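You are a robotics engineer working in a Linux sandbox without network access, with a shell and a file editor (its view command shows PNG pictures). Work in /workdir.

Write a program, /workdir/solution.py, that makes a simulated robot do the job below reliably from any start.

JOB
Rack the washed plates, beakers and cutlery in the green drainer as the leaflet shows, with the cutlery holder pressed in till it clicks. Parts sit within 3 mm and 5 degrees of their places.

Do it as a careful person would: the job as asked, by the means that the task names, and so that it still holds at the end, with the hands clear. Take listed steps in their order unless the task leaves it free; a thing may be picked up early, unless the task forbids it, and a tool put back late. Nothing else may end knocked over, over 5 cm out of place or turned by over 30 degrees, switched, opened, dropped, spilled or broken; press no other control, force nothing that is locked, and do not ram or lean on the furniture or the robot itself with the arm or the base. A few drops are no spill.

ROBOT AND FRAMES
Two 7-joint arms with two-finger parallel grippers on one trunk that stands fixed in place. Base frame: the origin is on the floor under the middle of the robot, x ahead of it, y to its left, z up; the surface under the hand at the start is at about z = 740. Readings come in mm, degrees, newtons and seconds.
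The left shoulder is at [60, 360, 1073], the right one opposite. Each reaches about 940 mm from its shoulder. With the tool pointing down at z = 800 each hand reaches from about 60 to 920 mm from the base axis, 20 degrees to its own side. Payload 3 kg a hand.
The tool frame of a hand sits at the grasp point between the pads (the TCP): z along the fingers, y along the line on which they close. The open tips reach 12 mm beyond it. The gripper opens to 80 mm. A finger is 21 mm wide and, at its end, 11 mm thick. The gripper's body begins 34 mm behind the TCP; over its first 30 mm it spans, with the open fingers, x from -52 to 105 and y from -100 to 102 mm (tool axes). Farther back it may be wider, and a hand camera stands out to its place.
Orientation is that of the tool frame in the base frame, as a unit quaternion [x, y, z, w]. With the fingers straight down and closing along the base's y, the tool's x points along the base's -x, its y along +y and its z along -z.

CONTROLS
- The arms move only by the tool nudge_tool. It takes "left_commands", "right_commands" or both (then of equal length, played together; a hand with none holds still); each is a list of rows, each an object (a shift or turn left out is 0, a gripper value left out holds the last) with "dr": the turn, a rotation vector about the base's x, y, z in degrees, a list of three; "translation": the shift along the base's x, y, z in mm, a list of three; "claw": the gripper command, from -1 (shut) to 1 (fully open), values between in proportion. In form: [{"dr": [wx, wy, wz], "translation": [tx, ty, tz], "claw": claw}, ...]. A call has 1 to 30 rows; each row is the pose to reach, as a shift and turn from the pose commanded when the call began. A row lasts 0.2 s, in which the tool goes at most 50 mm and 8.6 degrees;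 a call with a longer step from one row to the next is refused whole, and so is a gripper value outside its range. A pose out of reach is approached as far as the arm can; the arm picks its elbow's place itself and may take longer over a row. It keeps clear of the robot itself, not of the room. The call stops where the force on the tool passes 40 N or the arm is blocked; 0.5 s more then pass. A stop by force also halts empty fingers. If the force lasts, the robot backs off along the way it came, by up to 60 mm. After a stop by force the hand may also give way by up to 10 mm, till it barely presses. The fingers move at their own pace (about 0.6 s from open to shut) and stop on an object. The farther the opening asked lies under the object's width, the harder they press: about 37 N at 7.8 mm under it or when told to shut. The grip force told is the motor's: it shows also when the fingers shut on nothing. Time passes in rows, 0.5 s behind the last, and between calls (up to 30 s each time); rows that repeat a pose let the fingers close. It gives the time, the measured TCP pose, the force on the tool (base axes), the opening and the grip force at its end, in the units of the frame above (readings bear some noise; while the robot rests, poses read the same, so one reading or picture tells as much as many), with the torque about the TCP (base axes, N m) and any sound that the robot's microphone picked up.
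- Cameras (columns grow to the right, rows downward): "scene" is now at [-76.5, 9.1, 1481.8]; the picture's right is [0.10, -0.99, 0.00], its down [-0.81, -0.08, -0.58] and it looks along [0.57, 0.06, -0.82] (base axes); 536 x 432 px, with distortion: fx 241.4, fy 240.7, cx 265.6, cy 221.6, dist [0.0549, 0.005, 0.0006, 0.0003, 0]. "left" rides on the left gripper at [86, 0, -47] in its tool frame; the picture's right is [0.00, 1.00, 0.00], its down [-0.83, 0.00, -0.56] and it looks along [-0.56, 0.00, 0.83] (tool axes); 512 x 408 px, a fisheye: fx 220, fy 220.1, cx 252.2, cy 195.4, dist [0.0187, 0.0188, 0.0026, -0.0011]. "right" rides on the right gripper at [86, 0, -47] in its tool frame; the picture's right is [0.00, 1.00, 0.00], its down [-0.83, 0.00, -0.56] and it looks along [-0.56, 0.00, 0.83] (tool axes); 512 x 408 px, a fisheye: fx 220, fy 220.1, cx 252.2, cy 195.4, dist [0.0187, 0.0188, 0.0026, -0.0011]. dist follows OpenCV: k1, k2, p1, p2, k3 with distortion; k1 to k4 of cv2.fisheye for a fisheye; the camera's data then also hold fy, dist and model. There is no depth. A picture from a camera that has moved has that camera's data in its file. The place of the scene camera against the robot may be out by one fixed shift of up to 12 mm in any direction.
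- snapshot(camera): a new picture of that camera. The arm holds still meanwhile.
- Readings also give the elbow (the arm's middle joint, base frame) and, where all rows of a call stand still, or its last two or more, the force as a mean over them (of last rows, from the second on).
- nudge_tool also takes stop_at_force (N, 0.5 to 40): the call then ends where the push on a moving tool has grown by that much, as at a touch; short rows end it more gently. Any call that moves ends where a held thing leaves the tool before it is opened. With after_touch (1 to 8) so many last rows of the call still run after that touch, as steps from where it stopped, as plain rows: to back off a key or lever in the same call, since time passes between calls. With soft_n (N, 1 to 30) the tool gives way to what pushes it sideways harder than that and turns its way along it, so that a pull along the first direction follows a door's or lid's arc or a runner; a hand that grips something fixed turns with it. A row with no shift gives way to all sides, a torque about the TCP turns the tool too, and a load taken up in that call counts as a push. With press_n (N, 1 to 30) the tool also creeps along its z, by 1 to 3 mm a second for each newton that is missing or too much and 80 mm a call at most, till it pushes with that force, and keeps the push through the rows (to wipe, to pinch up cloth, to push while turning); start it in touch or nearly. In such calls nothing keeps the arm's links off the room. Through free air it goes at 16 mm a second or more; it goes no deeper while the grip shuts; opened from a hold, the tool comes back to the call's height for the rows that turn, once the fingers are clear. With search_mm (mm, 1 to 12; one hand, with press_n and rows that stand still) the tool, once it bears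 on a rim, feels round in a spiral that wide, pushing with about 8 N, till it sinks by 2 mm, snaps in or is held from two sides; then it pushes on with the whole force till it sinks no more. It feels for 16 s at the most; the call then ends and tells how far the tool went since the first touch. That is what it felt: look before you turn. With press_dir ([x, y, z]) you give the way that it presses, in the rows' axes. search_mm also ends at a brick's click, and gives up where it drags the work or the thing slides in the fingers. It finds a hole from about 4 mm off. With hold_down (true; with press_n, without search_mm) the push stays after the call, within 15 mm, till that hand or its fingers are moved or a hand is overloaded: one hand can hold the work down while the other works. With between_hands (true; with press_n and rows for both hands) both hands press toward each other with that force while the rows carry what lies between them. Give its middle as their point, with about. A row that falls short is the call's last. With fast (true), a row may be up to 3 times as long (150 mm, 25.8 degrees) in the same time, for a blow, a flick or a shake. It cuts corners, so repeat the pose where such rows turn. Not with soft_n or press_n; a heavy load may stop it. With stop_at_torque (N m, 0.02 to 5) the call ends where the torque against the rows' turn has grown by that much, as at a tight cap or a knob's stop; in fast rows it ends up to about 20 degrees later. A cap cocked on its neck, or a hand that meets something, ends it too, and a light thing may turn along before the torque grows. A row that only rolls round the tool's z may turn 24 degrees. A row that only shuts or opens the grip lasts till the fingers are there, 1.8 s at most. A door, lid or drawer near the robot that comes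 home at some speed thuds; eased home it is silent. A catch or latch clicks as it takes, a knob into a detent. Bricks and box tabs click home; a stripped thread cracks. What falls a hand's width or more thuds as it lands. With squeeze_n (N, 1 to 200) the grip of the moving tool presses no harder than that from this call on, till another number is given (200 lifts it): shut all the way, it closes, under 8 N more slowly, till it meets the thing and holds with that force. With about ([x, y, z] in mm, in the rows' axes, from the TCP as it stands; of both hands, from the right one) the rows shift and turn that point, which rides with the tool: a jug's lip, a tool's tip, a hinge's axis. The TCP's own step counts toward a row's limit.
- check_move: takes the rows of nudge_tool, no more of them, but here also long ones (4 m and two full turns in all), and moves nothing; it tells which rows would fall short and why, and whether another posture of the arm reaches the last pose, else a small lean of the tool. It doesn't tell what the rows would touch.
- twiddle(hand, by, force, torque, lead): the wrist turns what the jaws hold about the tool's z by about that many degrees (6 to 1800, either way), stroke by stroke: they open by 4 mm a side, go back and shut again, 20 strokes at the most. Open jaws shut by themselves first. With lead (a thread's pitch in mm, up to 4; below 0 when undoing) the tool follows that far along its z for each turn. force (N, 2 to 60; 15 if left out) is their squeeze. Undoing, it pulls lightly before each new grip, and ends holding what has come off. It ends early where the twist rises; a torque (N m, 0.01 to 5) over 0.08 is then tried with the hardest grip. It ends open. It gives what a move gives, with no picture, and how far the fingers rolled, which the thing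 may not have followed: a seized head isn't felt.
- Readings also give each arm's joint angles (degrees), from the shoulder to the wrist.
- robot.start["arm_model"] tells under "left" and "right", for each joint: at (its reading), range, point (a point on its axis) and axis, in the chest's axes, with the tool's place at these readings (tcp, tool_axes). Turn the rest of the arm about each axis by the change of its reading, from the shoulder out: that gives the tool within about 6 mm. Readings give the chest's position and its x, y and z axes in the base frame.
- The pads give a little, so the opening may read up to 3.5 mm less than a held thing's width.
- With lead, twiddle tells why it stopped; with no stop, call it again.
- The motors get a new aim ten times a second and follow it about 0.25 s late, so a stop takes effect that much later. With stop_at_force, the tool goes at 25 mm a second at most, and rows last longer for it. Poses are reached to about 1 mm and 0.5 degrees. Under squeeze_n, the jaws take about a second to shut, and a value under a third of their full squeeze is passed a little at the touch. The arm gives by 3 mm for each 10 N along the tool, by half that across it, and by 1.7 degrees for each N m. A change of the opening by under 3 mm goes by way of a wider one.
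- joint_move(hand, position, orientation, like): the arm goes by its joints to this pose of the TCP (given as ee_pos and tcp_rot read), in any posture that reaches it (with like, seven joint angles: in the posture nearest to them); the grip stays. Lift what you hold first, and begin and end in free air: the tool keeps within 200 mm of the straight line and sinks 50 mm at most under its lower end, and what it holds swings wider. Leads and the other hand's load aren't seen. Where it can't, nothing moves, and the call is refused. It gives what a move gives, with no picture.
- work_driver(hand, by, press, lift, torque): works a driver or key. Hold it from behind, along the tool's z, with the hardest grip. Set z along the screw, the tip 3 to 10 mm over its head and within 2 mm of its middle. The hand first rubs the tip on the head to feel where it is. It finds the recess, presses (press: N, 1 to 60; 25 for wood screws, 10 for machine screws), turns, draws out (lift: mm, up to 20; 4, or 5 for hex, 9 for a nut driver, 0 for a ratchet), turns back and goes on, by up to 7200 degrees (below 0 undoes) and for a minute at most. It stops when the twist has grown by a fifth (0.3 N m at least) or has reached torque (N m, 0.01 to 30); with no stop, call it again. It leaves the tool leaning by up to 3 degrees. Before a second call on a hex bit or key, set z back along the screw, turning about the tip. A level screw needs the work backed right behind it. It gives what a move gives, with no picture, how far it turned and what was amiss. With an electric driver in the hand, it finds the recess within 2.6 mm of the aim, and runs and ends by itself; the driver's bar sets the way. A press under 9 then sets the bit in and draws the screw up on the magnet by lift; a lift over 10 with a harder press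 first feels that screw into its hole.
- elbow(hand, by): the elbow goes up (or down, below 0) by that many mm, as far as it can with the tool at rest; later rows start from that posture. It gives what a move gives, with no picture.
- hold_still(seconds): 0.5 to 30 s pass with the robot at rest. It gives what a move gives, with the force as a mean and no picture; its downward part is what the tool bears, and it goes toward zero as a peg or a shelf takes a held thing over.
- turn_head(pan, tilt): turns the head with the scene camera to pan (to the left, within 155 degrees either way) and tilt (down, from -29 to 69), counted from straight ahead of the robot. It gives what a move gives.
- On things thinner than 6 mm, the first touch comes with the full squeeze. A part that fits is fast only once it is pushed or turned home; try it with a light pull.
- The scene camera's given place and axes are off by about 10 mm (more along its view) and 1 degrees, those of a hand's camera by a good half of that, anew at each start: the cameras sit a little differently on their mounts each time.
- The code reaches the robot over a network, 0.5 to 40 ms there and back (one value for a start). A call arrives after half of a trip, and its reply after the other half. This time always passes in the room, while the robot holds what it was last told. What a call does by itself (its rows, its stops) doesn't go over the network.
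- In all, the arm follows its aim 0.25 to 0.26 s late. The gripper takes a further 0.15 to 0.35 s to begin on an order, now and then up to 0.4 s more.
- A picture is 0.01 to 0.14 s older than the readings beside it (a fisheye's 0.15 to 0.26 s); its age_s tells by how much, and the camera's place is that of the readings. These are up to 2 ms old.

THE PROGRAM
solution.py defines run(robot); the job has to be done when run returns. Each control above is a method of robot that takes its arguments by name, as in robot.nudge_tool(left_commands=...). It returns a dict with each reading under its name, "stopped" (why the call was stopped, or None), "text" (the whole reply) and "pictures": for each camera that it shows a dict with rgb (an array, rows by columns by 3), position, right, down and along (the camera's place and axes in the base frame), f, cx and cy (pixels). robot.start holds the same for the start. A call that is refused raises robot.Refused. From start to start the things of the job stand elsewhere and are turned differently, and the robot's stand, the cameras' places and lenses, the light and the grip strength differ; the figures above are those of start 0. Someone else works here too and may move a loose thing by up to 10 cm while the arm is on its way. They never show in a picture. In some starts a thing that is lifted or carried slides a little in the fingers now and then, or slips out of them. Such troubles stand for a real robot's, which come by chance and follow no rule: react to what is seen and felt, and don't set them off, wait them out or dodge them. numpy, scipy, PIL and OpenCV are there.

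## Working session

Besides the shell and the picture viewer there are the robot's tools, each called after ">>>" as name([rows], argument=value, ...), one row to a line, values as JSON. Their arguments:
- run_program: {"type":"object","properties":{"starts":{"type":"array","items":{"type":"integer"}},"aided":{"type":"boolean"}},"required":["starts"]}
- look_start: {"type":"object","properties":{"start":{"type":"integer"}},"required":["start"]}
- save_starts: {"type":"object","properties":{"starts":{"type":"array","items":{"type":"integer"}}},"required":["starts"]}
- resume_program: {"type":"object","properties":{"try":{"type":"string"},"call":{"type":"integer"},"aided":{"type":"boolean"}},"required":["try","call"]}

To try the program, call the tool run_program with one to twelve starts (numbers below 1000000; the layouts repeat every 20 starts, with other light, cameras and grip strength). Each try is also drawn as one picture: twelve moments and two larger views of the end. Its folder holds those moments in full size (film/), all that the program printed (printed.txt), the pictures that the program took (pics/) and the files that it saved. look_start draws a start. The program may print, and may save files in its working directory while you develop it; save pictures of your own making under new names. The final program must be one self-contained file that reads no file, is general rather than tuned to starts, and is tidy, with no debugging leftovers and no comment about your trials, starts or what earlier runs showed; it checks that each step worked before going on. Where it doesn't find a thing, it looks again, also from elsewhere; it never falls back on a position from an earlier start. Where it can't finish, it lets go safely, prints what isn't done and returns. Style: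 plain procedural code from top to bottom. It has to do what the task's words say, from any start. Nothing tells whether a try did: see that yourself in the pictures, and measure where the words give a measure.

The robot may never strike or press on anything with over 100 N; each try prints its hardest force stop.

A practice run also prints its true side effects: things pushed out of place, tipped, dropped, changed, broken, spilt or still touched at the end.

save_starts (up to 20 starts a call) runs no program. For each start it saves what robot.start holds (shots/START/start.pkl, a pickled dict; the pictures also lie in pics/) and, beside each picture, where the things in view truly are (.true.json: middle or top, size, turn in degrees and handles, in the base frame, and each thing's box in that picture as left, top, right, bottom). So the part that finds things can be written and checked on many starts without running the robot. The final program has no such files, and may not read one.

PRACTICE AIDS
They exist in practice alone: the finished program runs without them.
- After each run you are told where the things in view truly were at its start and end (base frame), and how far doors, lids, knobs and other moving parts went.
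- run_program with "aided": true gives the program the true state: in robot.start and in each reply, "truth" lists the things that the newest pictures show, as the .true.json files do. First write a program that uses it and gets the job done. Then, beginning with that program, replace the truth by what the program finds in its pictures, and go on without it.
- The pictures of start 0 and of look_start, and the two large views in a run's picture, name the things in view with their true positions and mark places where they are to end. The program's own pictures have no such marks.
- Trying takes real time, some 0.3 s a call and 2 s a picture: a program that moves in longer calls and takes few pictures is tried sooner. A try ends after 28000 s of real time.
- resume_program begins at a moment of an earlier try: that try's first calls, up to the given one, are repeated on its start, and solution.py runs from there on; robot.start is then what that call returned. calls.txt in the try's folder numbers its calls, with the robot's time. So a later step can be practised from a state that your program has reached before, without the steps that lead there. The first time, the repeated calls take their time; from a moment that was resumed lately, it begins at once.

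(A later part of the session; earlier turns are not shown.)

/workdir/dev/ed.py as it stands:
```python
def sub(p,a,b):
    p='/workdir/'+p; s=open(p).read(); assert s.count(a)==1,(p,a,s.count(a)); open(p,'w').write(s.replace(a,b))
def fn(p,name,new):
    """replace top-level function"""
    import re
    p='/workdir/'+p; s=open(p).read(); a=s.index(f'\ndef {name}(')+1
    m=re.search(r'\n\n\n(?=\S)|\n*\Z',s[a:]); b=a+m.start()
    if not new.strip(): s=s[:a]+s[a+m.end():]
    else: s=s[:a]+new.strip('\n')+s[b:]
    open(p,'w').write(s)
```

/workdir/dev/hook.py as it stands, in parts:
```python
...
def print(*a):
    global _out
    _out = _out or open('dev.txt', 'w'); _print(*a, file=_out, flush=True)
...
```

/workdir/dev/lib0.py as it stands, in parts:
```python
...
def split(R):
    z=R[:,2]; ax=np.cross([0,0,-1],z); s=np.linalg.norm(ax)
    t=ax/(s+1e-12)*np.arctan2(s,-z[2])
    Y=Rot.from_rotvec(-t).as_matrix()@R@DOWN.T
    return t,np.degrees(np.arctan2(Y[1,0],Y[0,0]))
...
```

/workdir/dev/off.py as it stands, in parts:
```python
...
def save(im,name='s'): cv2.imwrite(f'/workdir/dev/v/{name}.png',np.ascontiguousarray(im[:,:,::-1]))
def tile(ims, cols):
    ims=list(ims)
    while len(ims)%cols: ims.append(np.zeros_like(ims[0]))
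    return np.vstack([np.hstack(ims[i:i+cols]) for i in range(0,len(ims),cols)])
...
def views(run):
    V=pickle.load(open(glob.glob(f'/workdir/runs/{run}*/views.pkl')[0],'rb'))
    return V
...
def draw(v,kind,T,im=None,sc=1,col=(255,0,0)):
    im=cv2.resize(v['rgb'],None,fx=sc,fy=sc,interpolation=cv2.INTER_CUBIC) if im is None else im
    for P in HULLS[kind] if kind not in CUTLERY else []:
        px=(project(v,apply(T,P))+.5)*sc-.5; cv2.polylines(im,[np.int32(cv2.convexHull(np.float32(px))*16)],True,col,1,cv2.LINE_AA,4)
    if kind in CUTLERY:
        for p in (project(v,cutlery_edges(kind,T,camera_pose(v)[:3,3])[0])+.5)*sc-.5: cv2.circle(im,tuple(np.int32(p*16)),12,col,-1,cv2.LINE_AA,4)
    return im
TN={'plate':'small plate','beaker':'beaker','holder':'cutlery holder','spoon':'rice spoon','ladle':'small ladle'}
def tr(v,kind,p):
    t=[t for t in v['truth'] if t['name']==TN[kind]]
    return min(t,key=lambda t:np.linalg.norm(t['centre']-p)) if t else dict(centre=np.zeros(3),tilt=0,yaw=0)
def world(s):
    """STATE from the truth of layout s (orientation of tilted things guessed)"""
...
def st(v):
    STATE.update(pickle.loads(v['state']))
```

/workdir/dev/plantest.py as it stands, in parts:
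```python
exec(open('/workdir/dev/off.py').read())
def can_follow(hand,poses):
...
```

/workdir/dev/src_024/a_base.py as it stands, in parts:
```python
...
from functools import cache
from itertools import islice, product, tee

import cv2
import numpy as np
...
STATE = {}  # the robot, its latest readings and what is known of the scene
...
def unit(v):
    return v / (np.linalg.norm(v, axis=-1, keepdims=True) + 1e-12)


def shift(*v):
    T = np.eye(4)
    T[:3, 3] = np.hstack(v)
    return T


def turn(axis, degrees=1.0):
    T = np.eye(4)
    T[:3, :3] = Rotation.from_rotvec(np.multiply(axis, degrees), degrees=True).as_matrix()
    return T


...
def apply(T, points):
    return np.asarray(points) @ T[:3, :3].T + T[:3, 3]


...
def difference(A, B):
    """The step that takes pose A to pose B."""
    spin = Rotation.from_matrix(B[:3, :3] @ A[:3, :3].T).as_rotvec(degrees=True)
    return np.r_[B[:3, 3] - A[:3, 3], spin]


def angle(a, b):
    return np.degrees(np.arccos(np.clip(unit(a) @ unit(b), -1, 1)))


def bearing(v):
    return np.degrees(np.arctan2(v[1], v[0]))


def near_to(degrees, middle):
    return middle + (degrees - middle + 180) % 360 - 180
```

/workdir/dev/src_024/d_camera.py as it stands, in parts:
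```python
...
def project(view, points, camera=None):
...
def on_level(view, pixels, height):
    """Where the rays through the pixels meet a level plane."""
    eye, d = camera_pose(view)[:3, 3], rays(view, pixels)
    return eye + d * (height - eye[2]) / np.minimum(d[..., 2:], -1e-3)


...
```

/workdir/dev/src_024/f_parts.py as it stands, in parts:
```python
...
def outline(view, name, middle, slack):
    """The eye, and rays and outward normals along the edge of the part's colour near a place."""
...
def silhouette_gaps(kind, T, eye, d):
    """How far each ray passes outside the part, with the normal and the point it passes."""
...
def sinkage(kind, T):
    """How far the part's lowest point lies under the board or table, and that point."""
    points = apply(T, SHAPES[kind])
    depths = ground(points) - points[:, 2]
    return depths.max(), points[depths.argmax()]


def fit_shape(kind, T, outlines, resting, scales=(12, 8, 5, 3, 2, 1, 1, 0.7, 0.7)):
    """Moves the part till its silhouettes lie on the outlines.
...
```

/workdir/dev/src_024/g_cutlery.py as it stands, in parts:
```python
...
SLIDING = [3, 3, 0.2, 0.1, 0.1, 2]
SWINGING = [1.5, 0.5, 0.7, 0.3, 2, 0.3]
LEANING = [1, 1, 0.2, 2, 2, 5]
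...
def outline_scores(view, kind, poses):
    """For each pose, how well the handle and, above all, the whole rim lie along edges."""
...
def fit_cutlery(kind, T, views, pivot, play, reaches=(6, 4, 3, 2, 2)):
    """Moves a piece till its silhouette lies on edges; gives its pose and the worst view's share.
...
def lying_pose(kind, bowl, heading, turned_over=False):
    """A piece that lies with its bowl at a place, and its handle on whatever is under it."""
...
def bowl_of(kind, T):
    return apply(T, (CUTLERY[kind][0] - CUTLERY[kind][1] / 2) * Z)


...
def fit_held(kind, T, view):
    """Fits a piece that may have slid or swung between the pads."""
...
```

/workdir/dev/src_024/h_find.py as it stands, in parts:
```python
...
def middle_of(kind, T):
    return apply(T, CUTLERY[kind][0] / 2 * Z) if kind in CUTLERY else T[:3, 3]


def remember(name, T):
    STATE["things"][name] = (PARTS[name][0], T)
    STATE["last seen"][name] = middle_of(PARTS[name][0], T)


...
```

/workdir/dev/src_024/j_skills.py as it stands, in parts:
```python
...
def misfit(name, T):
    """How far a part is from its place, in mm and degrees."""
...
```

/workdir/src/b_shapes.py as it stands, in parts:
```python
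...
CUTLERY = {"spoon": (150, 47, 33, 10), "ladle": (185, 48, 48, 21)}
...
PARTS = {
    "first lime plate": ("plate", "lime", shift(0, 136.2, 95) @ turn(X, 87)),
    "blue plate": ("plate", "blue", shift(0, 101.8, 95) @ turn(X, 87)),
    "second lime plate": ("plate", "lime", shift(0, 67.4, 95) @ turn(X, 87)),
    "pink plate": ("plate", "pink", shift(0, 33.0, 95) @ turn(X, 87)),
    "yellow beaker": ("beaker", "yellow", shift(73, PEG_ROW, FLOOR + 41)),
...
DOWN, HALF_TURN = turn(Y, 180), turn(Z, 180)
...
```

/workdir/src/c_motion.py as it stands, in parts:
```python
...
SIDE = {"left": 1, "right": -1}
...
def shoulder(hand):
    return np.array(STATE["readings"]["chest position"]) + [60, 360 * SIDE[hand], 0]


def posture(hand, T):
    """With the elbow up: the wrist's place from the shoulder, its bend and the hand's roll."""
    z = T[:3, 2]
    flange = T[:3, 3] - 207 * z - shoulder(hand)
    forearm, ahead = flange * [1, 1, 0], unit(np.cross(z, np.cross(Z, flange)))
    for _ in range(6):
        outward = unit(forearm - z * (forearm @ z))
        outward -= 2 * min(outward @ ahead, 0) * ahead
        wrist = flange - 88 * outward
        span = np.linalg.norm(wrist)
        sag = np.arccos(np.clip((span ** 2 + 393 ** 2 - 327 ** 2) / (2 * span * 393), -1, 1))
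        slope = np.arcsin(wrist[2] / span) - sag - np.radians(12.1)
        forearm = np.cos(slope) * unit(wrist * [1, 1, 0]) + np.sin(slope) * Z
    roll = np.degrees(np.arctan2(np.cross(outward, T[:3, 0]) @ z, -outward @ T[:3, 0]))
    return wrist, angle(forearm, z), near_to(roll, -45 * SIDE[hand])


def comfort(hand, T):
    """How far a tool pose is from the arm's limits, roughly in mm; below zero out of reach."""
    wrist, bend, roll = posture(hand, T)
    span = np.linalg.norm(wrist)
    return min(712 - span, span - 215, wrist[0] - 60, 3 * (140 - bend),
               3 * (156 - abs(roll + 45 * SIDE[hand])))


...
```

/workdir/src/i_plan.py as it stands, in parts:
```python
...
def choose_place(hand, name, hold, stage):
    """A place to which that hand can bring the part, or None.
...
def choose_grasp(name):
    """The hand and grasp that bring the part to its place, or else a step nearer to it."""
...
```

```bash
cd /workdir; python - <<'E'
exec(open('dev/ed.py').read())
fn('src/c_motion.py','posture','''
def posture(hand, T):
    """With the elbow up: the wrist's place from the shoulder, its bend and the hand's roll."""
    x, y, z = T[:3, :3].T
    flange = T[:3, 3] - 207 * z - shoulder(hand)
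    forearm = flange * [1, 1, 0]
    ahead = unit(Z * (z @ flange) - flange * z[2])
    for _ in range(5):
        outward = forearm - z * (forearm @ z)
        outward = outward / (hypot(*outward) + 1e-9)
        outward -= 2 * min(outward @ ahead, 0) * ahead
        wrist = flange - 88 * outward
        span, radius = hypot(*wrist), hypot(*wrist[:2])
        sag = acos(min((span ** 2 + 393 ** 2 - 327 ** 2) / (2 * span * 393), 1))
        slope = atan2(wrist[2], radius) - sag - 0.211
        forearm = np.array([*(cos(slope) / radius * wrist[:2]), sin(slope)])
    return wrist, angle(forearm, z), near_to(bearing([-outward @ x, -outward @ y]), -45 * SIDE[hand])
''')
sub('src/a_base.py',"from itertools import islice, product, tee\n","from itertools import islice, product, tee\nfrom math import acos, atan2, cos, hypot, sin\n")
exec(open('dev/off.py').read())
new=posture
src=open('dev/src_024/c_motion.py').read(); a=src.index('def posture'); exec(src[a:src.index('def comfort')])
rng=np.random.default_rng(0); e=[]
for k in range(300):
    T=shift(rng.uniform([300,-500,760],[700,200,1000]))@turn(rng.normal(0,20,3))@turn(Z,rng.uniform(0,360))@DOWN
    a,b=new('right',T),posture('right',T); e.append([np.linalg.norm(a[0]-b[0]),abs(a[1]-b[1]),abs(a[2]-b[2])])
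print(np.percentile(e,[50,95,100],axis=0))
for f in (new,posture):
    t=time.time(); [f('right',T) for _ in range(500)]; print((time.time()-t)*2,'ms')
E
cat > dev/lie.py <<'E'
"""lying beakers/holder in all directions at their layout places"""
exec(open('/workdir/dev/off.py').read())
def can_follow(hand,poses): return True
rng=np.random.default_rng(0)
for s in eval(sys.argv[1]):
    g=world(s); left={k:g(n) for k,n in TN.items()}; todo=[]
    for name,(kind,_,place) in PARTS.items():
        t=left[kind].pop(0)
        if kind in CUTLERY: T=lying_pose(kind,np.add(t['centre'],[0,-(CUTLERY[kind][0]-CUTLERY[kind][1])/2,0]),-90)
        elif kind=='plate': T=STATE['drainer']@place
        else: T=shift(t['centre'])@turn(Z,t['yaw']+90)@turn(X,t['tilt'])
        if kind==sys.argv[2]: todo.append(name)
        remember(name,T)
    for name in todo[-1:] if len(sys.argv)>3 else todo:
        kind,T0=STATE['things'][name]; out=[]
        for yaw in range(0,360,45):
            T=shift(T0[:3,3])@turn(Z,yaw)@turn(Y,94 if kind=='beaker' else 90)@turn(Z,90); T=shift(0,0,sinkage(kind,T)[0])@T; remember(name,T); t0=time.time()
            try:
                hand,way=choose_grasp(name); st=[k for k in range(3) if choose_place(hand,name,way,k) is not None][0]; out.append(f"{hand[0]}{st}({time.time()-t0:.0f})")
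            except RuntimeError: out.append(f'FAIL({time.time()-t0:.0f})')
        remember(name,T0); print(s,name[:7],T0[:2,3].round(),' '.join(out),flush=True)
E
(timeout 500 python dev/lie.py "[17]" beaker > /tmp/p0.txt 2>&1 &); timeout 500 python dev/lie.py "range(0,20,2)" holder > /tmp/p1.txt 2>&1; cat /tmp/p0.txt /tmp/p1.txt
```

```text
[[  0.05   0.01   0.03]
 [ 11.9    0.47   7.84]
 [148.93   7.06 351.91]]
0.23226642608642578 ms
0.5186042785644531 ms
17 yellow  [705. -37.] r2(9) FAIL(3) FAIL(3) r0(3) r2(9) r0(5) FAIL(4) r2(7)
17 purple  [ 641. -386.] r0(2) r0(2) r0(2) r0(3) r0(3) r0(3) r0(3) r0(3)
17 orange  [ 733. -154.] FAIL(3) r2(5) r2(7) FAIL(4) r2(5) r0(4) r0(3) FAIL(3)
0 cutlery [ 465. -240.] r2(2) r2(2) r2(2) r2(2) r2(2) FAIL(0) r1(1) r1(1)
2 cutlery [ 541. -213.] r2(1) r2(1) r2(1) FAIL(0) r1(1) FAIL(0) r2(1) r2(1)
4 cutlery [ 595. -215.] r1(1) r2(1) r2(1) r2(1) r2(1) r1(1) r2(1) r2(1)
6 cutlery [ 554. -270.] r2(2) r2(2) r1(1) r1(1) r2(2) r2(2) r2(2) r2(2)
8 cutlery [ 587. -344.] r1(1) r1(1) r2(1) r2(1) r2(2) r1(1) r1(1) r1(1)
10 cutlery [ 517. -174.] r2(7) r2(4) r2(4) r2(3) FAIL(0) l1(1) r1(2) r2(7)
12 cutlery [ 563. -220.] r2(4) r2(4) r2(5) r2(5) r1(1) r2(4) r2(4) r2(4)
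14 cutlery [ 513. -220.] FAIL(0) r2(1) r2(1) r2(1) r1(1) r2(1) r1(1) r2(1)
16 cutlery [ 606. -370.] r2(1) r2(2) r2(1) FAIL(0) r1(1) r1(1) r2(1) r2(1)
18 cutlery [ 565. -288.] r2(2) r2(2) FAIL(0) r1(2) r1(1) r2(2) r2(2) r2(2)
```

```bash
cd /workdir; sed -i 's/    for _ in range(5):\n        outward/XX/' src/c_motion.py; python - <<'E'
exec(open('dev/ed.py').read())
sub('src/c_motion.py',"    for _ in range(5):\n        outward","    for _ in range(6):\n        outward")
E
cat > dev/c4.py <<'E'
"""in-hand cutlery fits"""
exec(open('/workdir/dev/off.py').read())
ims=[]
for d in sorted(sum((glob.glob(f'/workdir/runs/{a}*') for a in sys.argv[1:]),[])):
    r=d.split('/')[-1]; V=views(r); n=0
    for i,v in enumerate(V):
        if not (('spoon' in v['tag'] or 'ladle' in v['tag']) and ('measure_in' in v['tag'] or 'has_slid' in v['tag'])) or not v['truth']: continue
        st(v); h=v['held'][v['camera']]; k=PARTS[h['name']][0]; T0=v['tool']@h.get('as taken',h['pose']); t0=time.time()
        T,s=fit_cutlery(k,T0,[v],v['tool'],SWINGING,(12,8,5,3)); t=tr(v,k,middle_of(k,T)); T2,s2=fit_held(k,T0,v)
        b=lambda T:(apply(inv(T0),bowl_of(k,T))-apply(inv(T0),bowl_of(k,T0))).round(1)
        print(r[-3:],i,k,f'tilt {angle(T0[:3,2],Z):.1f}/{t["tilt"]} | {s:.2f} {angle(T[:3,2],Z):.1f}',b(T),f'| {s2:.2f} {angle(T2[:3,2],Z):.1f}',b(T2),'c',(apply(T0,[0,-CUTLERY[k][3]/2,CUTLERY[k][0]/2])-t['centre']).round(1))
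E
python dev/c4.py 024 023
```

```text
105 54 spoon tilt 10.7/11 | 0.63 10.1 [-0.3  0.5 -0.1] | 0.65 8.8 [-0.3  0.6  0.8] c [-0.  -1.1 -0. ]
105 60 spoon tilt 10.7/11 | 0.74 9.9 [-0.3  0.6  0. ] | 0.74 8.8 [-0.3  0.6  0.7] c [ 0.3 -1.4 -0.2]
105 66 ladle tilt 10.5/11 | 0.51 10.6 [ 0.  -0.5  1.1] | 0.57 9.6 [ 0.  -0.4  1.4] c [ 0.3  0.3 -2.7]
108 45 spoon tilt 10.4/10 | 0.60 11.2 [-0.5 -0.7  0.1] | 0.60 11.2 [-0.5 -0.7  0.1] c [ 1.1  1.9 -0.4]
108 51 spoon tilt 10.5/11 | 0.65 11.2 [-0.1 -0.9  0.7] | 0.65 11.2 [-0.1 -0.9  0.7] c [ 0.4  1.4 -1.6]
108 57 ladle tilt 10.4/11 | 0.51 11.2 [-0.  -1.3  1.7] | 0.56 9.7 [-0.  -1.   2.5] c [-0.   1.3 -1. ]
111 55 spoon tilt 10.9/13 | 0.48 11.7 [-0.2 -1.1  0.7] | 0.59 9.6 [-0.4 -2.3 -1.9] c [ 1.3 -0.1  2.6]
111 61 spoon tilt 10.7/11 | 0.42 10.5 [0.2 0.  0.2] | 0.48 9.1 [0.2 0.3 1. ] c [-0.4  0.5 -0.4]
111 67 ladle tilt 10.8/11 | 0.46 10.9 [ 0.1 -0.6  1.1] | 0.56 15.3 [0.4 0.2 2.7] c [-0.9  0.7 -1. ]
113 52 spoon tilt 10.8/11 | 0.66 10.4 [-0.4  0.2  0.2] | 0.68 9.2 [-0.4  0.4  1. ] c [ 0.1  0.7 -0.9]
113 59 spoon tilt 10.7/15 | 0.22 10.9 [0.3 0.  0.5] | 0.40 20.3 [ 0.2 -5.9  1.8] c [ 0.3 -4.1 -0.5]
113 60 spoon tilt 1.0/5 | 0.23 0.9 [0.1 0.1 0.3] | 0.38 10.6 [ 0.1 -6.   1.6] c [-0.2 -3.9 -0.7]
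113 66 ladle tilt 10.4/11 | 0.53 9.7 [-0.  -0.2  1.5] | 0.64 14.0 [-0.2  0.7  3.3] c [-0.3  0.1 -1.2]
117 52 spoon tilt 10.8/11 | 0.75 10.7 [-0.6 -0.1  0.2] | 0.75 10.7 [-0.6 -0.1  0.2] c [ 1.   0.5 -0.4]
117 58 spoon tilt 10.6/11 | 0.68 10.7 [-0.1 -0.2 -0.4] | 0.69 8.9 [-0.2 -1.7 -2.6] c [ 0.7 -0.2  0.2]
117 64 ladle tilt 10.3/10 | 0.60 10.7 [ 0.  -0.4  0.9] | 0.65 10.1 [0.2 1.8 4.5] c [-0.2  0.3 -1. ]
117 65 ladle tilt 5.6/6 | 0.54 7.0 [ 0.1 -0.6  0.7] | 0.69 2.8 [0.1 0.2 2.3] c [ 0.4  0.8 -1. ]
117 66 ladle tilt 14.7/16 | 0.56 15.5 [ 0.  -0.8  1.2] | 0.65 13.3 [ 0.2 -0.3  2.3] c [-0.  -0.  -0.3]
119 50 spoon tilt 10.4/10 | 0.52 10.6 [ 0.3 -0.1 -0.2] | 0.58 8.3 [ 0.5 -1.5 -2.3] c [-1.  -0.  -0.8]
119 56 spoon tilt 10.5/11 | 0.57 10.9 [-0.1 -0.5  0.4] | 0.59 8.6 [-0.3  4.1  2.9] c [ 0.7 -0.7 -0.5]
```

```bash
cd /workdir; cat > /tmp/t.py <<'E'
exec(open('/workdir/dev/off.py').read())
VV=[]
for d in sorted(glob.glob('/workdir/runs/024*')):
    for i,v in enumerate(views(d.split('/')[-1])):
        if ('spoon' in v['tag'] or 'ladle' in v['tag']) and 'measure_in' in v['tag'] and not ('113' in d and i in (59,60)): VV.append(v)
for sw,dz,dx in ((0,0,0),(3,0,0),(-3,0,0),(5,0,0),(-5,0,0),(8,0,0),(-8,0,0),(0,3,0),(0,-3,0),(0,0,4),(0,0,-4),(6,4,0),(-6,4,0)):
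    out=[]
    for v in VV:
        st(v); h=v['held'][v['camera']]; k=PARTS[h['name']][0]; T0=v['tool']@shift(dx,0,dz)@turn(Y,sw)@h['as taken']
        T,s=fit_cutlery(k,T0,[v],v['tool'],SWINGING,(12,8,5,3)); b=apply(inv(T0),bowl_of(k,T))-apply(inv(T0),bowl_of(k,T0))
        out.append(f"{k[0]}{s*100:.0f}/{np.hypot(*b[:2]):.1f}"+('*' if s<0.36 or np.hypot(*b[:2])>1.8 else ' '))
    print(sw,dz,dx,' '.join(out[:12]),sum('*' in o for o in out),'/',len(out))
E
python /tmp/t.py
```

```text
0 0 0 s63/0.5  s74/0.6  l51/0.5  s60/0.9  s65/0.9  l51/1.3  s48/1.1  s42/0.2  l46/0.7  s66/0.5  l53/0.2  s75/0.7  0 / 18
3 0 0 s66/1.3  s75/1.2  l58/2.3* s31/0.6* s37/0.3  l57/3.0* s27/0.7* s49/1.5  l48/2.5* s69/1.5  l53/2.1* s69/1.8* 9 / 18
-3 0 0 s55/2.0* s65/2.2* l48/1.1  s54/1.0  s63/0.9  l48/0.3  s43/0.7  s36/1.5* l38/1.1  s58/1.8  l45/1.7  s71/1.5  3 / 18
5 0 0 s17/0.3* s24/0.5* l39/3.0* s38/0.4  s44/0.7  l17/0.5* s26/0.2* s48/2.6* l13/1.0* s20/0.9* l6/0.3* s35/0.6* 13 / 18
-5 0 0 s31/2.6* s22/0.0* l46/2.2* s49/1.8  s61/1.9* l43/1.2  s39/1.8  s41/2.1* l28/1.5* s24/2.0* l27/1.7* s64/2.5* 14 / 18
8 0 0 s21/0.9* s20/0.3* l6/0.3* s29/1.7* s16/0.2* l21/0.6* s27/1.7* s6/0.3* l15/1.4* s28/0.0* l5/0.1* s43/2.0* 16 / 18
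-8 0 0 s10/0.2* s24/1.4* l24/2.8* s19/1.7* s37/3.2* l41/2.4* s13/1.3* s21/1.0* l22/1.4* s14/0.1* l14/1.3* s30/2.8* 18 / 18
0 3 0 s67/2.2* s65/2.4* l45/1.4  s53/0.8  s52/0.6  l40/0.1  s53/0.6  s35/1.8* l32/1.1* s59/1.9* l35/1.5* s73/1.6  7 / 18
0 -3 0 s64/1.2  s68/1.2  l56/2.5* s27/0.3* s44/0.5  l61/3.2* s24/0.6* s48/1.5  l54/2.4* s56/1.4  l63/2.0* s58/1.4  9 / 18
0 0 4 s11/1.7* s26/0.4* l52/1.5  s39/1.8* s59/1.5  l60/1.0  s53/1.0  s32/2.0* l50/1.3  s6/0.2* l46/1.6  s70/2.3* 10 / 18
0 0 -4 s15/0.2* s60/1.6  l31/2.7* s34/0.2* s41/0.2  l43/3.8* s18/0.2* s30/1.8* l27/2.5* s12/1.2* l17/1.0* s65/2.5* 14 / 18
6 4 0 s66/0.7  s68/0.5  l45/1.7  s24/0.5* s43/0.8  l42/2.4* s13/0.1* s33/0.9* l36/1.8* s62/1.0  l37/1.5  s62/1.6  7 / 18
-6 4 0 s13/0.9* s23/1.8* l10/1.3* s9/1.0* s11/0.3* l27/3.2* s11/0.4* s25/0.3* l10/0.2* s10/0.4* l7/0.7* s13/1.4* 18 / 18
```

```bash
cd /workdir; cat > dev/r1.py <<'E'
"""shows_in_place of every racked part in every check view"""
exec(open('/workdir/dev/off.py').read())
for d in sorted(sum((glob.glob(f'/workdir/runs/{a}*') for a in sys.argv[1:]),[])):
    r=d.split('/')[-1]; V=views(r)
    for i,v in enumerate(V):
        if 'sits_' not in v['tag'] or not v['tag'].startswith(('pink','orange','cutlery','ladle')): continue
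        st(v); out=[]
        for name,(kind,_,place) in PARTS.items():
            if kind in CUTLERY or not (name in STATE['racked'] or v['tag'].startswith(name)): continue
            place=STATE['drainer']@place; eye,dd,outward=outline(v,name,place[:3,3],10)
            T,share=fit_shape(kind,place,[(eye,dd,outward)],True,(3,2,1,1,0.7,0.7)); off,ask=misfit(name,T)
            o=np.mean(silhouette_gaps(kind,T,eye,dd)[0]>2.5) if len(dd) else 1
            out.append(f"{name[:2]}{len(dd)}:{share*100:.0f},{off:.0f},{ask:.0f},{o*100:.0f}"+('' if share>.4 and off<4 and ask<6 and o<.12 else '*'))
        print(r[-3:],i,v['tag'][:3],' '.join(out))
E
python dev/r1.py 024_start105 024_start117 022_start102 2>&1 | head -30
```

```text
102 27 pin fi71:81,1,2,0 bl75:82,4,5,0 se94:86,2,1,0 pi82:88,7,7,4*
102 28 pin fi102:81,4,0,0 bl78:45,2,2,0 se60:61,2,3,0 pi79:35,3,3,0*
102 29 pin fi100:66,3,5,2 bl119:42,1,1,0 se112:87,2,1,0 pi87:88,2,3,2
102 41 ora fi5:0,0,0,0* bl0:0,0,0,100* se0:0,0,0,100* pi69:57,5,2,0* ye79:92,4,2,0* pu134:96,3,0,0 or169:96,2,0,0
102 46 cut fi0:0,0,0,100* bl0:0,0,0,100* se0:0,0,0,100* pi24:62,5,3,0* ye158:95,4,1,0* pu87:83,3,1,0 or150:96,2,1,0 cu149:82,1,0,1
102 66 lad fi0:0,0,0,100* bl0:0,0,0,100* se37:36,3,2,0* pi60:39,7,18,2* ye101:96,2,1,0 pu106:83,3,1,0 or161:98,3,0,0 cu107:68,2,2,2
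102 67 lad fi0:0,0,0,100* bl0:0,0,0,100* se0:0,0,0,100* pi55:41,2,16,0* ye88:57,3,0,0 pu45:36,11,2,0* or97:93,3,1,1 cu142:46,1,2,0
105 67 lad fi0:0,0,0,100* bl0:0,0,0,100* se0:0,0,0,100* pi31:26,5,9,0* ye150:97,4,1,0 pu107:90,2,1,0 or145:96,1,1,0 cu89:68,2,1,1
105 68 lad fi0:0,0,0,100* bl0:0,0,0,100* se0:0,0,0,100* pi8:0,0,0,0* ye166:99,3,1,0 pu137:93,1,0,0 or99:97,1,0,0 cu150:66,1,1,4
105 69 lad fi0:0,0,0,100* bl0:0,0,0,100* se8:0,0,0,0* pi55:31,7,1,0* ye145:98,3,1,0 pu123:90,2,0,0 or146:97,1,0,0 cu116:55,2,0,3
117 67 lad fi0:0,0,0,100* bl0:0,0,0,100* se0:0,0,0,100* pi23:21,9,4,0* ye147:95,5,1,0* pu91:93,3,0,0 or146:96,2,0,0 cu62:67,1,0,5
117 68 lad fi0:0,0,0,100* bl0:0,0,0,100* se0:0,0,0,100* pi0:0,0,0,100* ye157:98,5,1,0* pu130:88,3,0,0 or102:96,2,0,0 cu150:64,2,1,7
117 69 lad fi0:0,0,0,100* bl0:0,0,0,100* se18:44,3,3,0 pi46:28,6,3,0* ye148:98,5,1,0* pu101:88,2,0,0 or151:97,2,0,0 cu85:74,1,1,4
```

```bash
cd /workdir; python - <<'E'
exec(open('dev/ed.py').read())
G='src/g_cutlery.py'
fn(G,'fit_held','')
fn(G,'fit_standing','''
def fit_standing(kind, T, view):
    """Fits a piece that stands in a cup at about that pose; gives its pose and its score."""
    foot = shift(T[:3, 3])
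    starts = [foot @ turn(X, lean) @ turn(Y, side) @ inv(foot) @ T @ turn(Z, twist)
              for lean, side, twist in product((0, 2, 4), (0, 3, -3), (0, 15, -15))]
    starts = np.array(starts)
    poses = np.array([fit_cutlery(kind, start, [view], foot, LEANING)[0]
                      for start in starts[np.argsort(-outline_scores(view, kind, starts))[:5]]])
    scores = outline_scores(view, kind, poses)
    return poses[scores.argmax()], scores.max()
''')
E
cat > dev/c6.py <<'E'
"""in-cup fits"""
exec(open('/workdir/dev/off.py').read())
for d in sorted(sum((glob.glob(f'/workdir/runs/{a}*') for a in sys.argv[1:]),[])):
    r=d.split('/')[-1]; V=views(r); n=0
    for i,v in enumerate(V):
        if not (('spoon' in v['tag'] or 'ladle' in v['tag']) and 'sits_' in v['tag']) or not v['truth']: continue
        st(v); out=[]
        for name in list(PARTS)[8:]:
            k=PARTS[name][0]; P=STATE['drainer']@PARTS[name][2]
            T,s=fit_standing(k,P,v); c=apply(T,[0,-CUTLERY[k][3]/2,CUTLERY[k][0]/2]); t=tr(v,k,c); there=np.linalg.norm(c-t['centre'])<12
            out.append(f"{'+' if there else '-'}{s:.2f} {angle(T[:3,2],Z):.0f}/{t['tilt'] if there else 0} d{np.linalg.norm(bowl_of(k,T)-bowl_of(k,P)):.0f} a{np.linalg.norm(difference(T,P)[3:]):.0f}")
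        print(r[-3:],i,v['tag'][:4],' | '.join(out))
E
python dev/c6.py 024_start108 024_start111 024_start113 024_start117
```

```text
108 46 far  +0.53 13/10 d5 a2 | -0.07 11/0 d10 a4 | -0.08 14/0 d11 a5
108 47 far  +0.59 13/10 d5 a2 | -0.05 13/0 d10 a19 | -0.04 13/0 d10 a13
108 48 far  +0.49 12/10 d5 a2 | -0.03 9/0 d1 a1 | -0.02 11/0 d3 a3
108 52 near +0.44 13/11 d6 a3 | +0.53 13/10 d5 a4 | -0.04 11/0 d2 a2
108 53 near +0.60 13/11 d6 a3 | +0.53 13/10 d5 a3 | -0.02 12/0 d8 a14
108 54 near +0.27 13/11 d6 a3 | +0.61 12/10 d5 a3 | -0.03 13/0 d12 a19
108 58 ladl +0.48 17/17 d14 a9 | +0.48 16/17 d13 a8 | +0.42 16/17 d17 a6
108 59 ladl +0.52 16/17 d12 a7 | +0.55 16/17 d12 a9 | +0.50 15/17 d15 a5
108 60 ladl +0.36 16/17 d12 a6 | +0.56 16/17 d12 a6 | +0.50 16/17 d16 a6
111 56 far  -0.06 9/0 d3 a3 | -0.06 10/0 d1 a15 | -0.09 15/0 d13 a12
111 57 far  -0.06 14/0 d11 a17 | -0.02 14/0 d9 a5 | -0.02 10/0 d2 a1
111 58 far  -0.04 9/0 d8 a19 | -0.05 11/0 d8 a12 | -0.03 11/0 d5 a17
111 62 near -0.04 9/0 d6 a18 | -0.06 10/0 d1 a10 | -0.06 11/0 d8 a14
111 63 near -0.02 10/0 d2 a2 | -0.06 14/0 d11 a14 | -0.03 12/0 d5 a12
111 64 near -0.02 9/0 d2 a2 | -0.18 10/0 d4 a15 | -0.02 9/0 d7 a3
111 68 ladl -0.05 10/0 d8 a4 | -0.13 14/0 d10 a24 | -0.05 13/0 d7 a15
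111 69 ladl -0.02 10/0 d5 a2 | -0.06 15/0 d12 a14 | -0.05 12/0 d9 a3
111 70 ladl -0.02 9/0 d8 a7 | -0.08 12/0 d3 a2 | -0.04 11/0 d8 a14
113 53 far  +0.42 12/13 d4 a4 | -0.08 13/0 d7 a3 | -0.08 15/0 d14 a15
113 54 far  +0.54 12/13 d4 a7 | -0.02 11/0 d3 a2 | -0.02 10/0 d1 a1
113 55 far  +0.58 12/13 d3 a2 | -0.02 12/0 d5 a14 | -0.02 11/0 d2 a2
113 61 near +0.29 12/13 d4 a2 | +0.04 12/4 d4 a2 | -0.04 12/0 d10 a17
113 62 near +0.56 13/13 d5 a4 | +0.02 10/4 d3 a1 | -0.02 10/0 d2 a1
113 63 near +0.29 12/13 d4 a1 | +0.03 10/4 d9 a12 | -0.03 10/0 d10 a21
113 67 ladl +0.27 12/14 d6 a5 | -0.05 10/0 d11 a6 | +0.48 14/14 d8 a3
113 68 ladl +0.49 14/14 d6 a3 | -0.02 9/0 d1 a1 | +0.51 13/14 d7 a4
113 69 ladl +0.42 14/14 d5 a3 | -0.07 15/0 d12 a17 | +0.51 13/14 d8 a4
117 53 far  +0.53 11/11 d3 a2 | -0.04 12/0 d10 a17 | -0.05 15/0 d13 a6
117 54 far  +0.59 12/11 d4 a2 | -0.02 14/0 d10 a11 | -0.02 10/0 d1 a0
117 55 far  +0.52 12/11 d3 a3 | -0.06 10/0 d9 a4 | -0.02 11/0 d4 a4
117 59 near +0.40 12/11 d4 a2 | +0.41 14/15 d7 a4 | -0.03 10/0 d3 a13
117 60 near +0.51 11/11 d4 a2 | +0.51 14/15 d8 a4 | -0.04 14/0 d12 a17
117 61 near +0.16 11/11 d3 a2 | +0.50 14/15 d7 a8 | -0.04 12/0 d11 a16
117 67 ladl +0.14 12/14 d4 a4 | +0.25 11/14 d3 a7 | +0.44 13/14 d6 a3
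117 68 ladl +0.46 13/14 d5 a3 | +0.51 12/14 d3 a7 | +0.63 12/14 d6 a5
117 69 ladl +0.26 12/14 d3 a2 | +0.45 12/14 d4 a6 | +0.43 13/14 d7 a5
```

```bash
cd /workdir; cat > dev/c3.py <<'E'
"""two-view lying fits, both hypotheses"""
exec(open('/workdir/dev/off.py').read())
ims=[]
for d in sorted(sum((glob.glob(f'/workdir/runs/{a}*') for a in sys.argv[1:]),[])):
    r=d.split('/')[-1]; V=views(r); n=0
    for i,v in enumerate(V):
        if not (('spoon' in v['tag'] or 'ladle' in v['tag']) and 'approach' in v['tag']) or not v['truth']: continue
        n+=1
        if n>4: break
        st(v); name=[n for n in PARTS if v['tag'].startswith(n)][0]; kind,T=STATE['things'][name]; vs=[[u for u in V[:i] if 'find' in u['tag']][-1],v]; bowl=bowl_of(kind,T); out=[]
        err=lambda T:(apply(T,[0,-CUTLERY[kind][3]/2,CUTLERY[kind][0]/2])-tr(v,kind,middle_of(kind,T))['centre']).round(0)
        for to in (False,True):
            level=bowl_of(kind,lying_pose(kind,bowl,0,to))[2]; place=on_level(vs[0],project(vs[0],bowl),level)
            F=[fit_cutlery(kind,lying_pose(kind,place,bearing(T[:3,2])+c,to),vs,shift(place),SLIDING) for c in (0,-3,3,-6,6)]
            P,s=max(F,key=lambda f:f[1]); out.append(f"{s:.2f} o{[round(float(outline_scores(u,kind,P[None])[0]),2) for u in vs]} {err(P)}")
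            if r[-3:]=='113' and 'near' in name: ims+= [draw(u,kind,P,sc=1.0) for u in vs]
        print(r[-3:],i,kind,f'{bearing(T[:3,2]):.0f}',' | '.join(out))
if ims: save(tile(ims[:4],2))
E
python dev/c3.py 024_start105 024_start108 024_start111 024_start113 024_start117
```

```text
105 53 spoon -90 0.49 o[0.74, 0.55] [-0.  1. -0.] | 0.42 o[0.62, 0.3] [0. 0. 4.]
105 59 spoon -90 0.56 o[0.77, 0.63] [-0.  1. -0.] | 0.40 o[0.66, 0.18] [ 0. -1.  4.]
105 65 ladle -90 0.58 o[0.76, 0.61] [-0.  0. -1.] | 0.26 o[0.25, 0.06] [ 1. -9.  8.]
108 44 spoon -90 0.50 o[0.65, 0.23] [-0.  1.  2.] | 0.39 o[0.62, 0.44] [0. 0. 6.]
108 50 spoon -90 0.51 o[0.78, 0.13] [0. 2. 2.] | 0.42 o[0.65, 0.42] [0. 1. 6.]
108 56 ladle -90 0.41 o[0.71, 0.24] [0. 1. 1.] | 0.37 o[0.17, 0.06] [ 1. -8. 10.]
111 54 spoon -90 0.52 o[0.78, 0.55] [0. 0. 0.] | 0.46 o[0.69, 0.13] [ 0. -1.  5.]
111 60 spoon -90 0.53 o[0.64, 0.53] [0. 0. 1.] | 0.35 o[0.54, 0.19] [ 1. -0.  5.]
111 66 ladle -90 0.55 o[0.73, 0.71] [ 0. -0. -0.] | 0.33 o[0.16, 0.06] [ 0. -9.  9.]
113 51 spoon -90 0.44 o[0.64, 0.56] [-0.  1.  0.] | 0.39 o[0.5, 0.29] [-0.  0.  4.]
113 57 spoon -95 0.35 o[0.62, 0.36] [-1.  1.  0.] | 0.43 o[0.49, 0.41] [-0.  0.  5.]
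113 58 spoon -90 0.43 o[0.6, 0.45] [-1.  1.  0.] | 0.44 o[0.48, 0.36] [-0.  0.  5.]
113 65 ladle -90 0.44 o[0.7, 0.46] [-0.  1. -0.] | 0.27 o[0.15, 0.05] [ 1. -7.  9.]
117 51 spoon -90 0.51 o[0.73, 0.61] [0. 1. 0.] | 0.46 o[0.63, 0.32] [ 0. -0.  5.]
117 57 spoon -90 0.51 o[0.6, 0.63] [ 0. -0.  0.] | 0.37 o[0.5, 0.34] [1. 0. 5.]
117 63 ladle -90 0.55 o[0.76, 0.73] [ 0.  1. -0.] | 0.39 o[0.09, 0.06] [ 0. -7.  9.]
```

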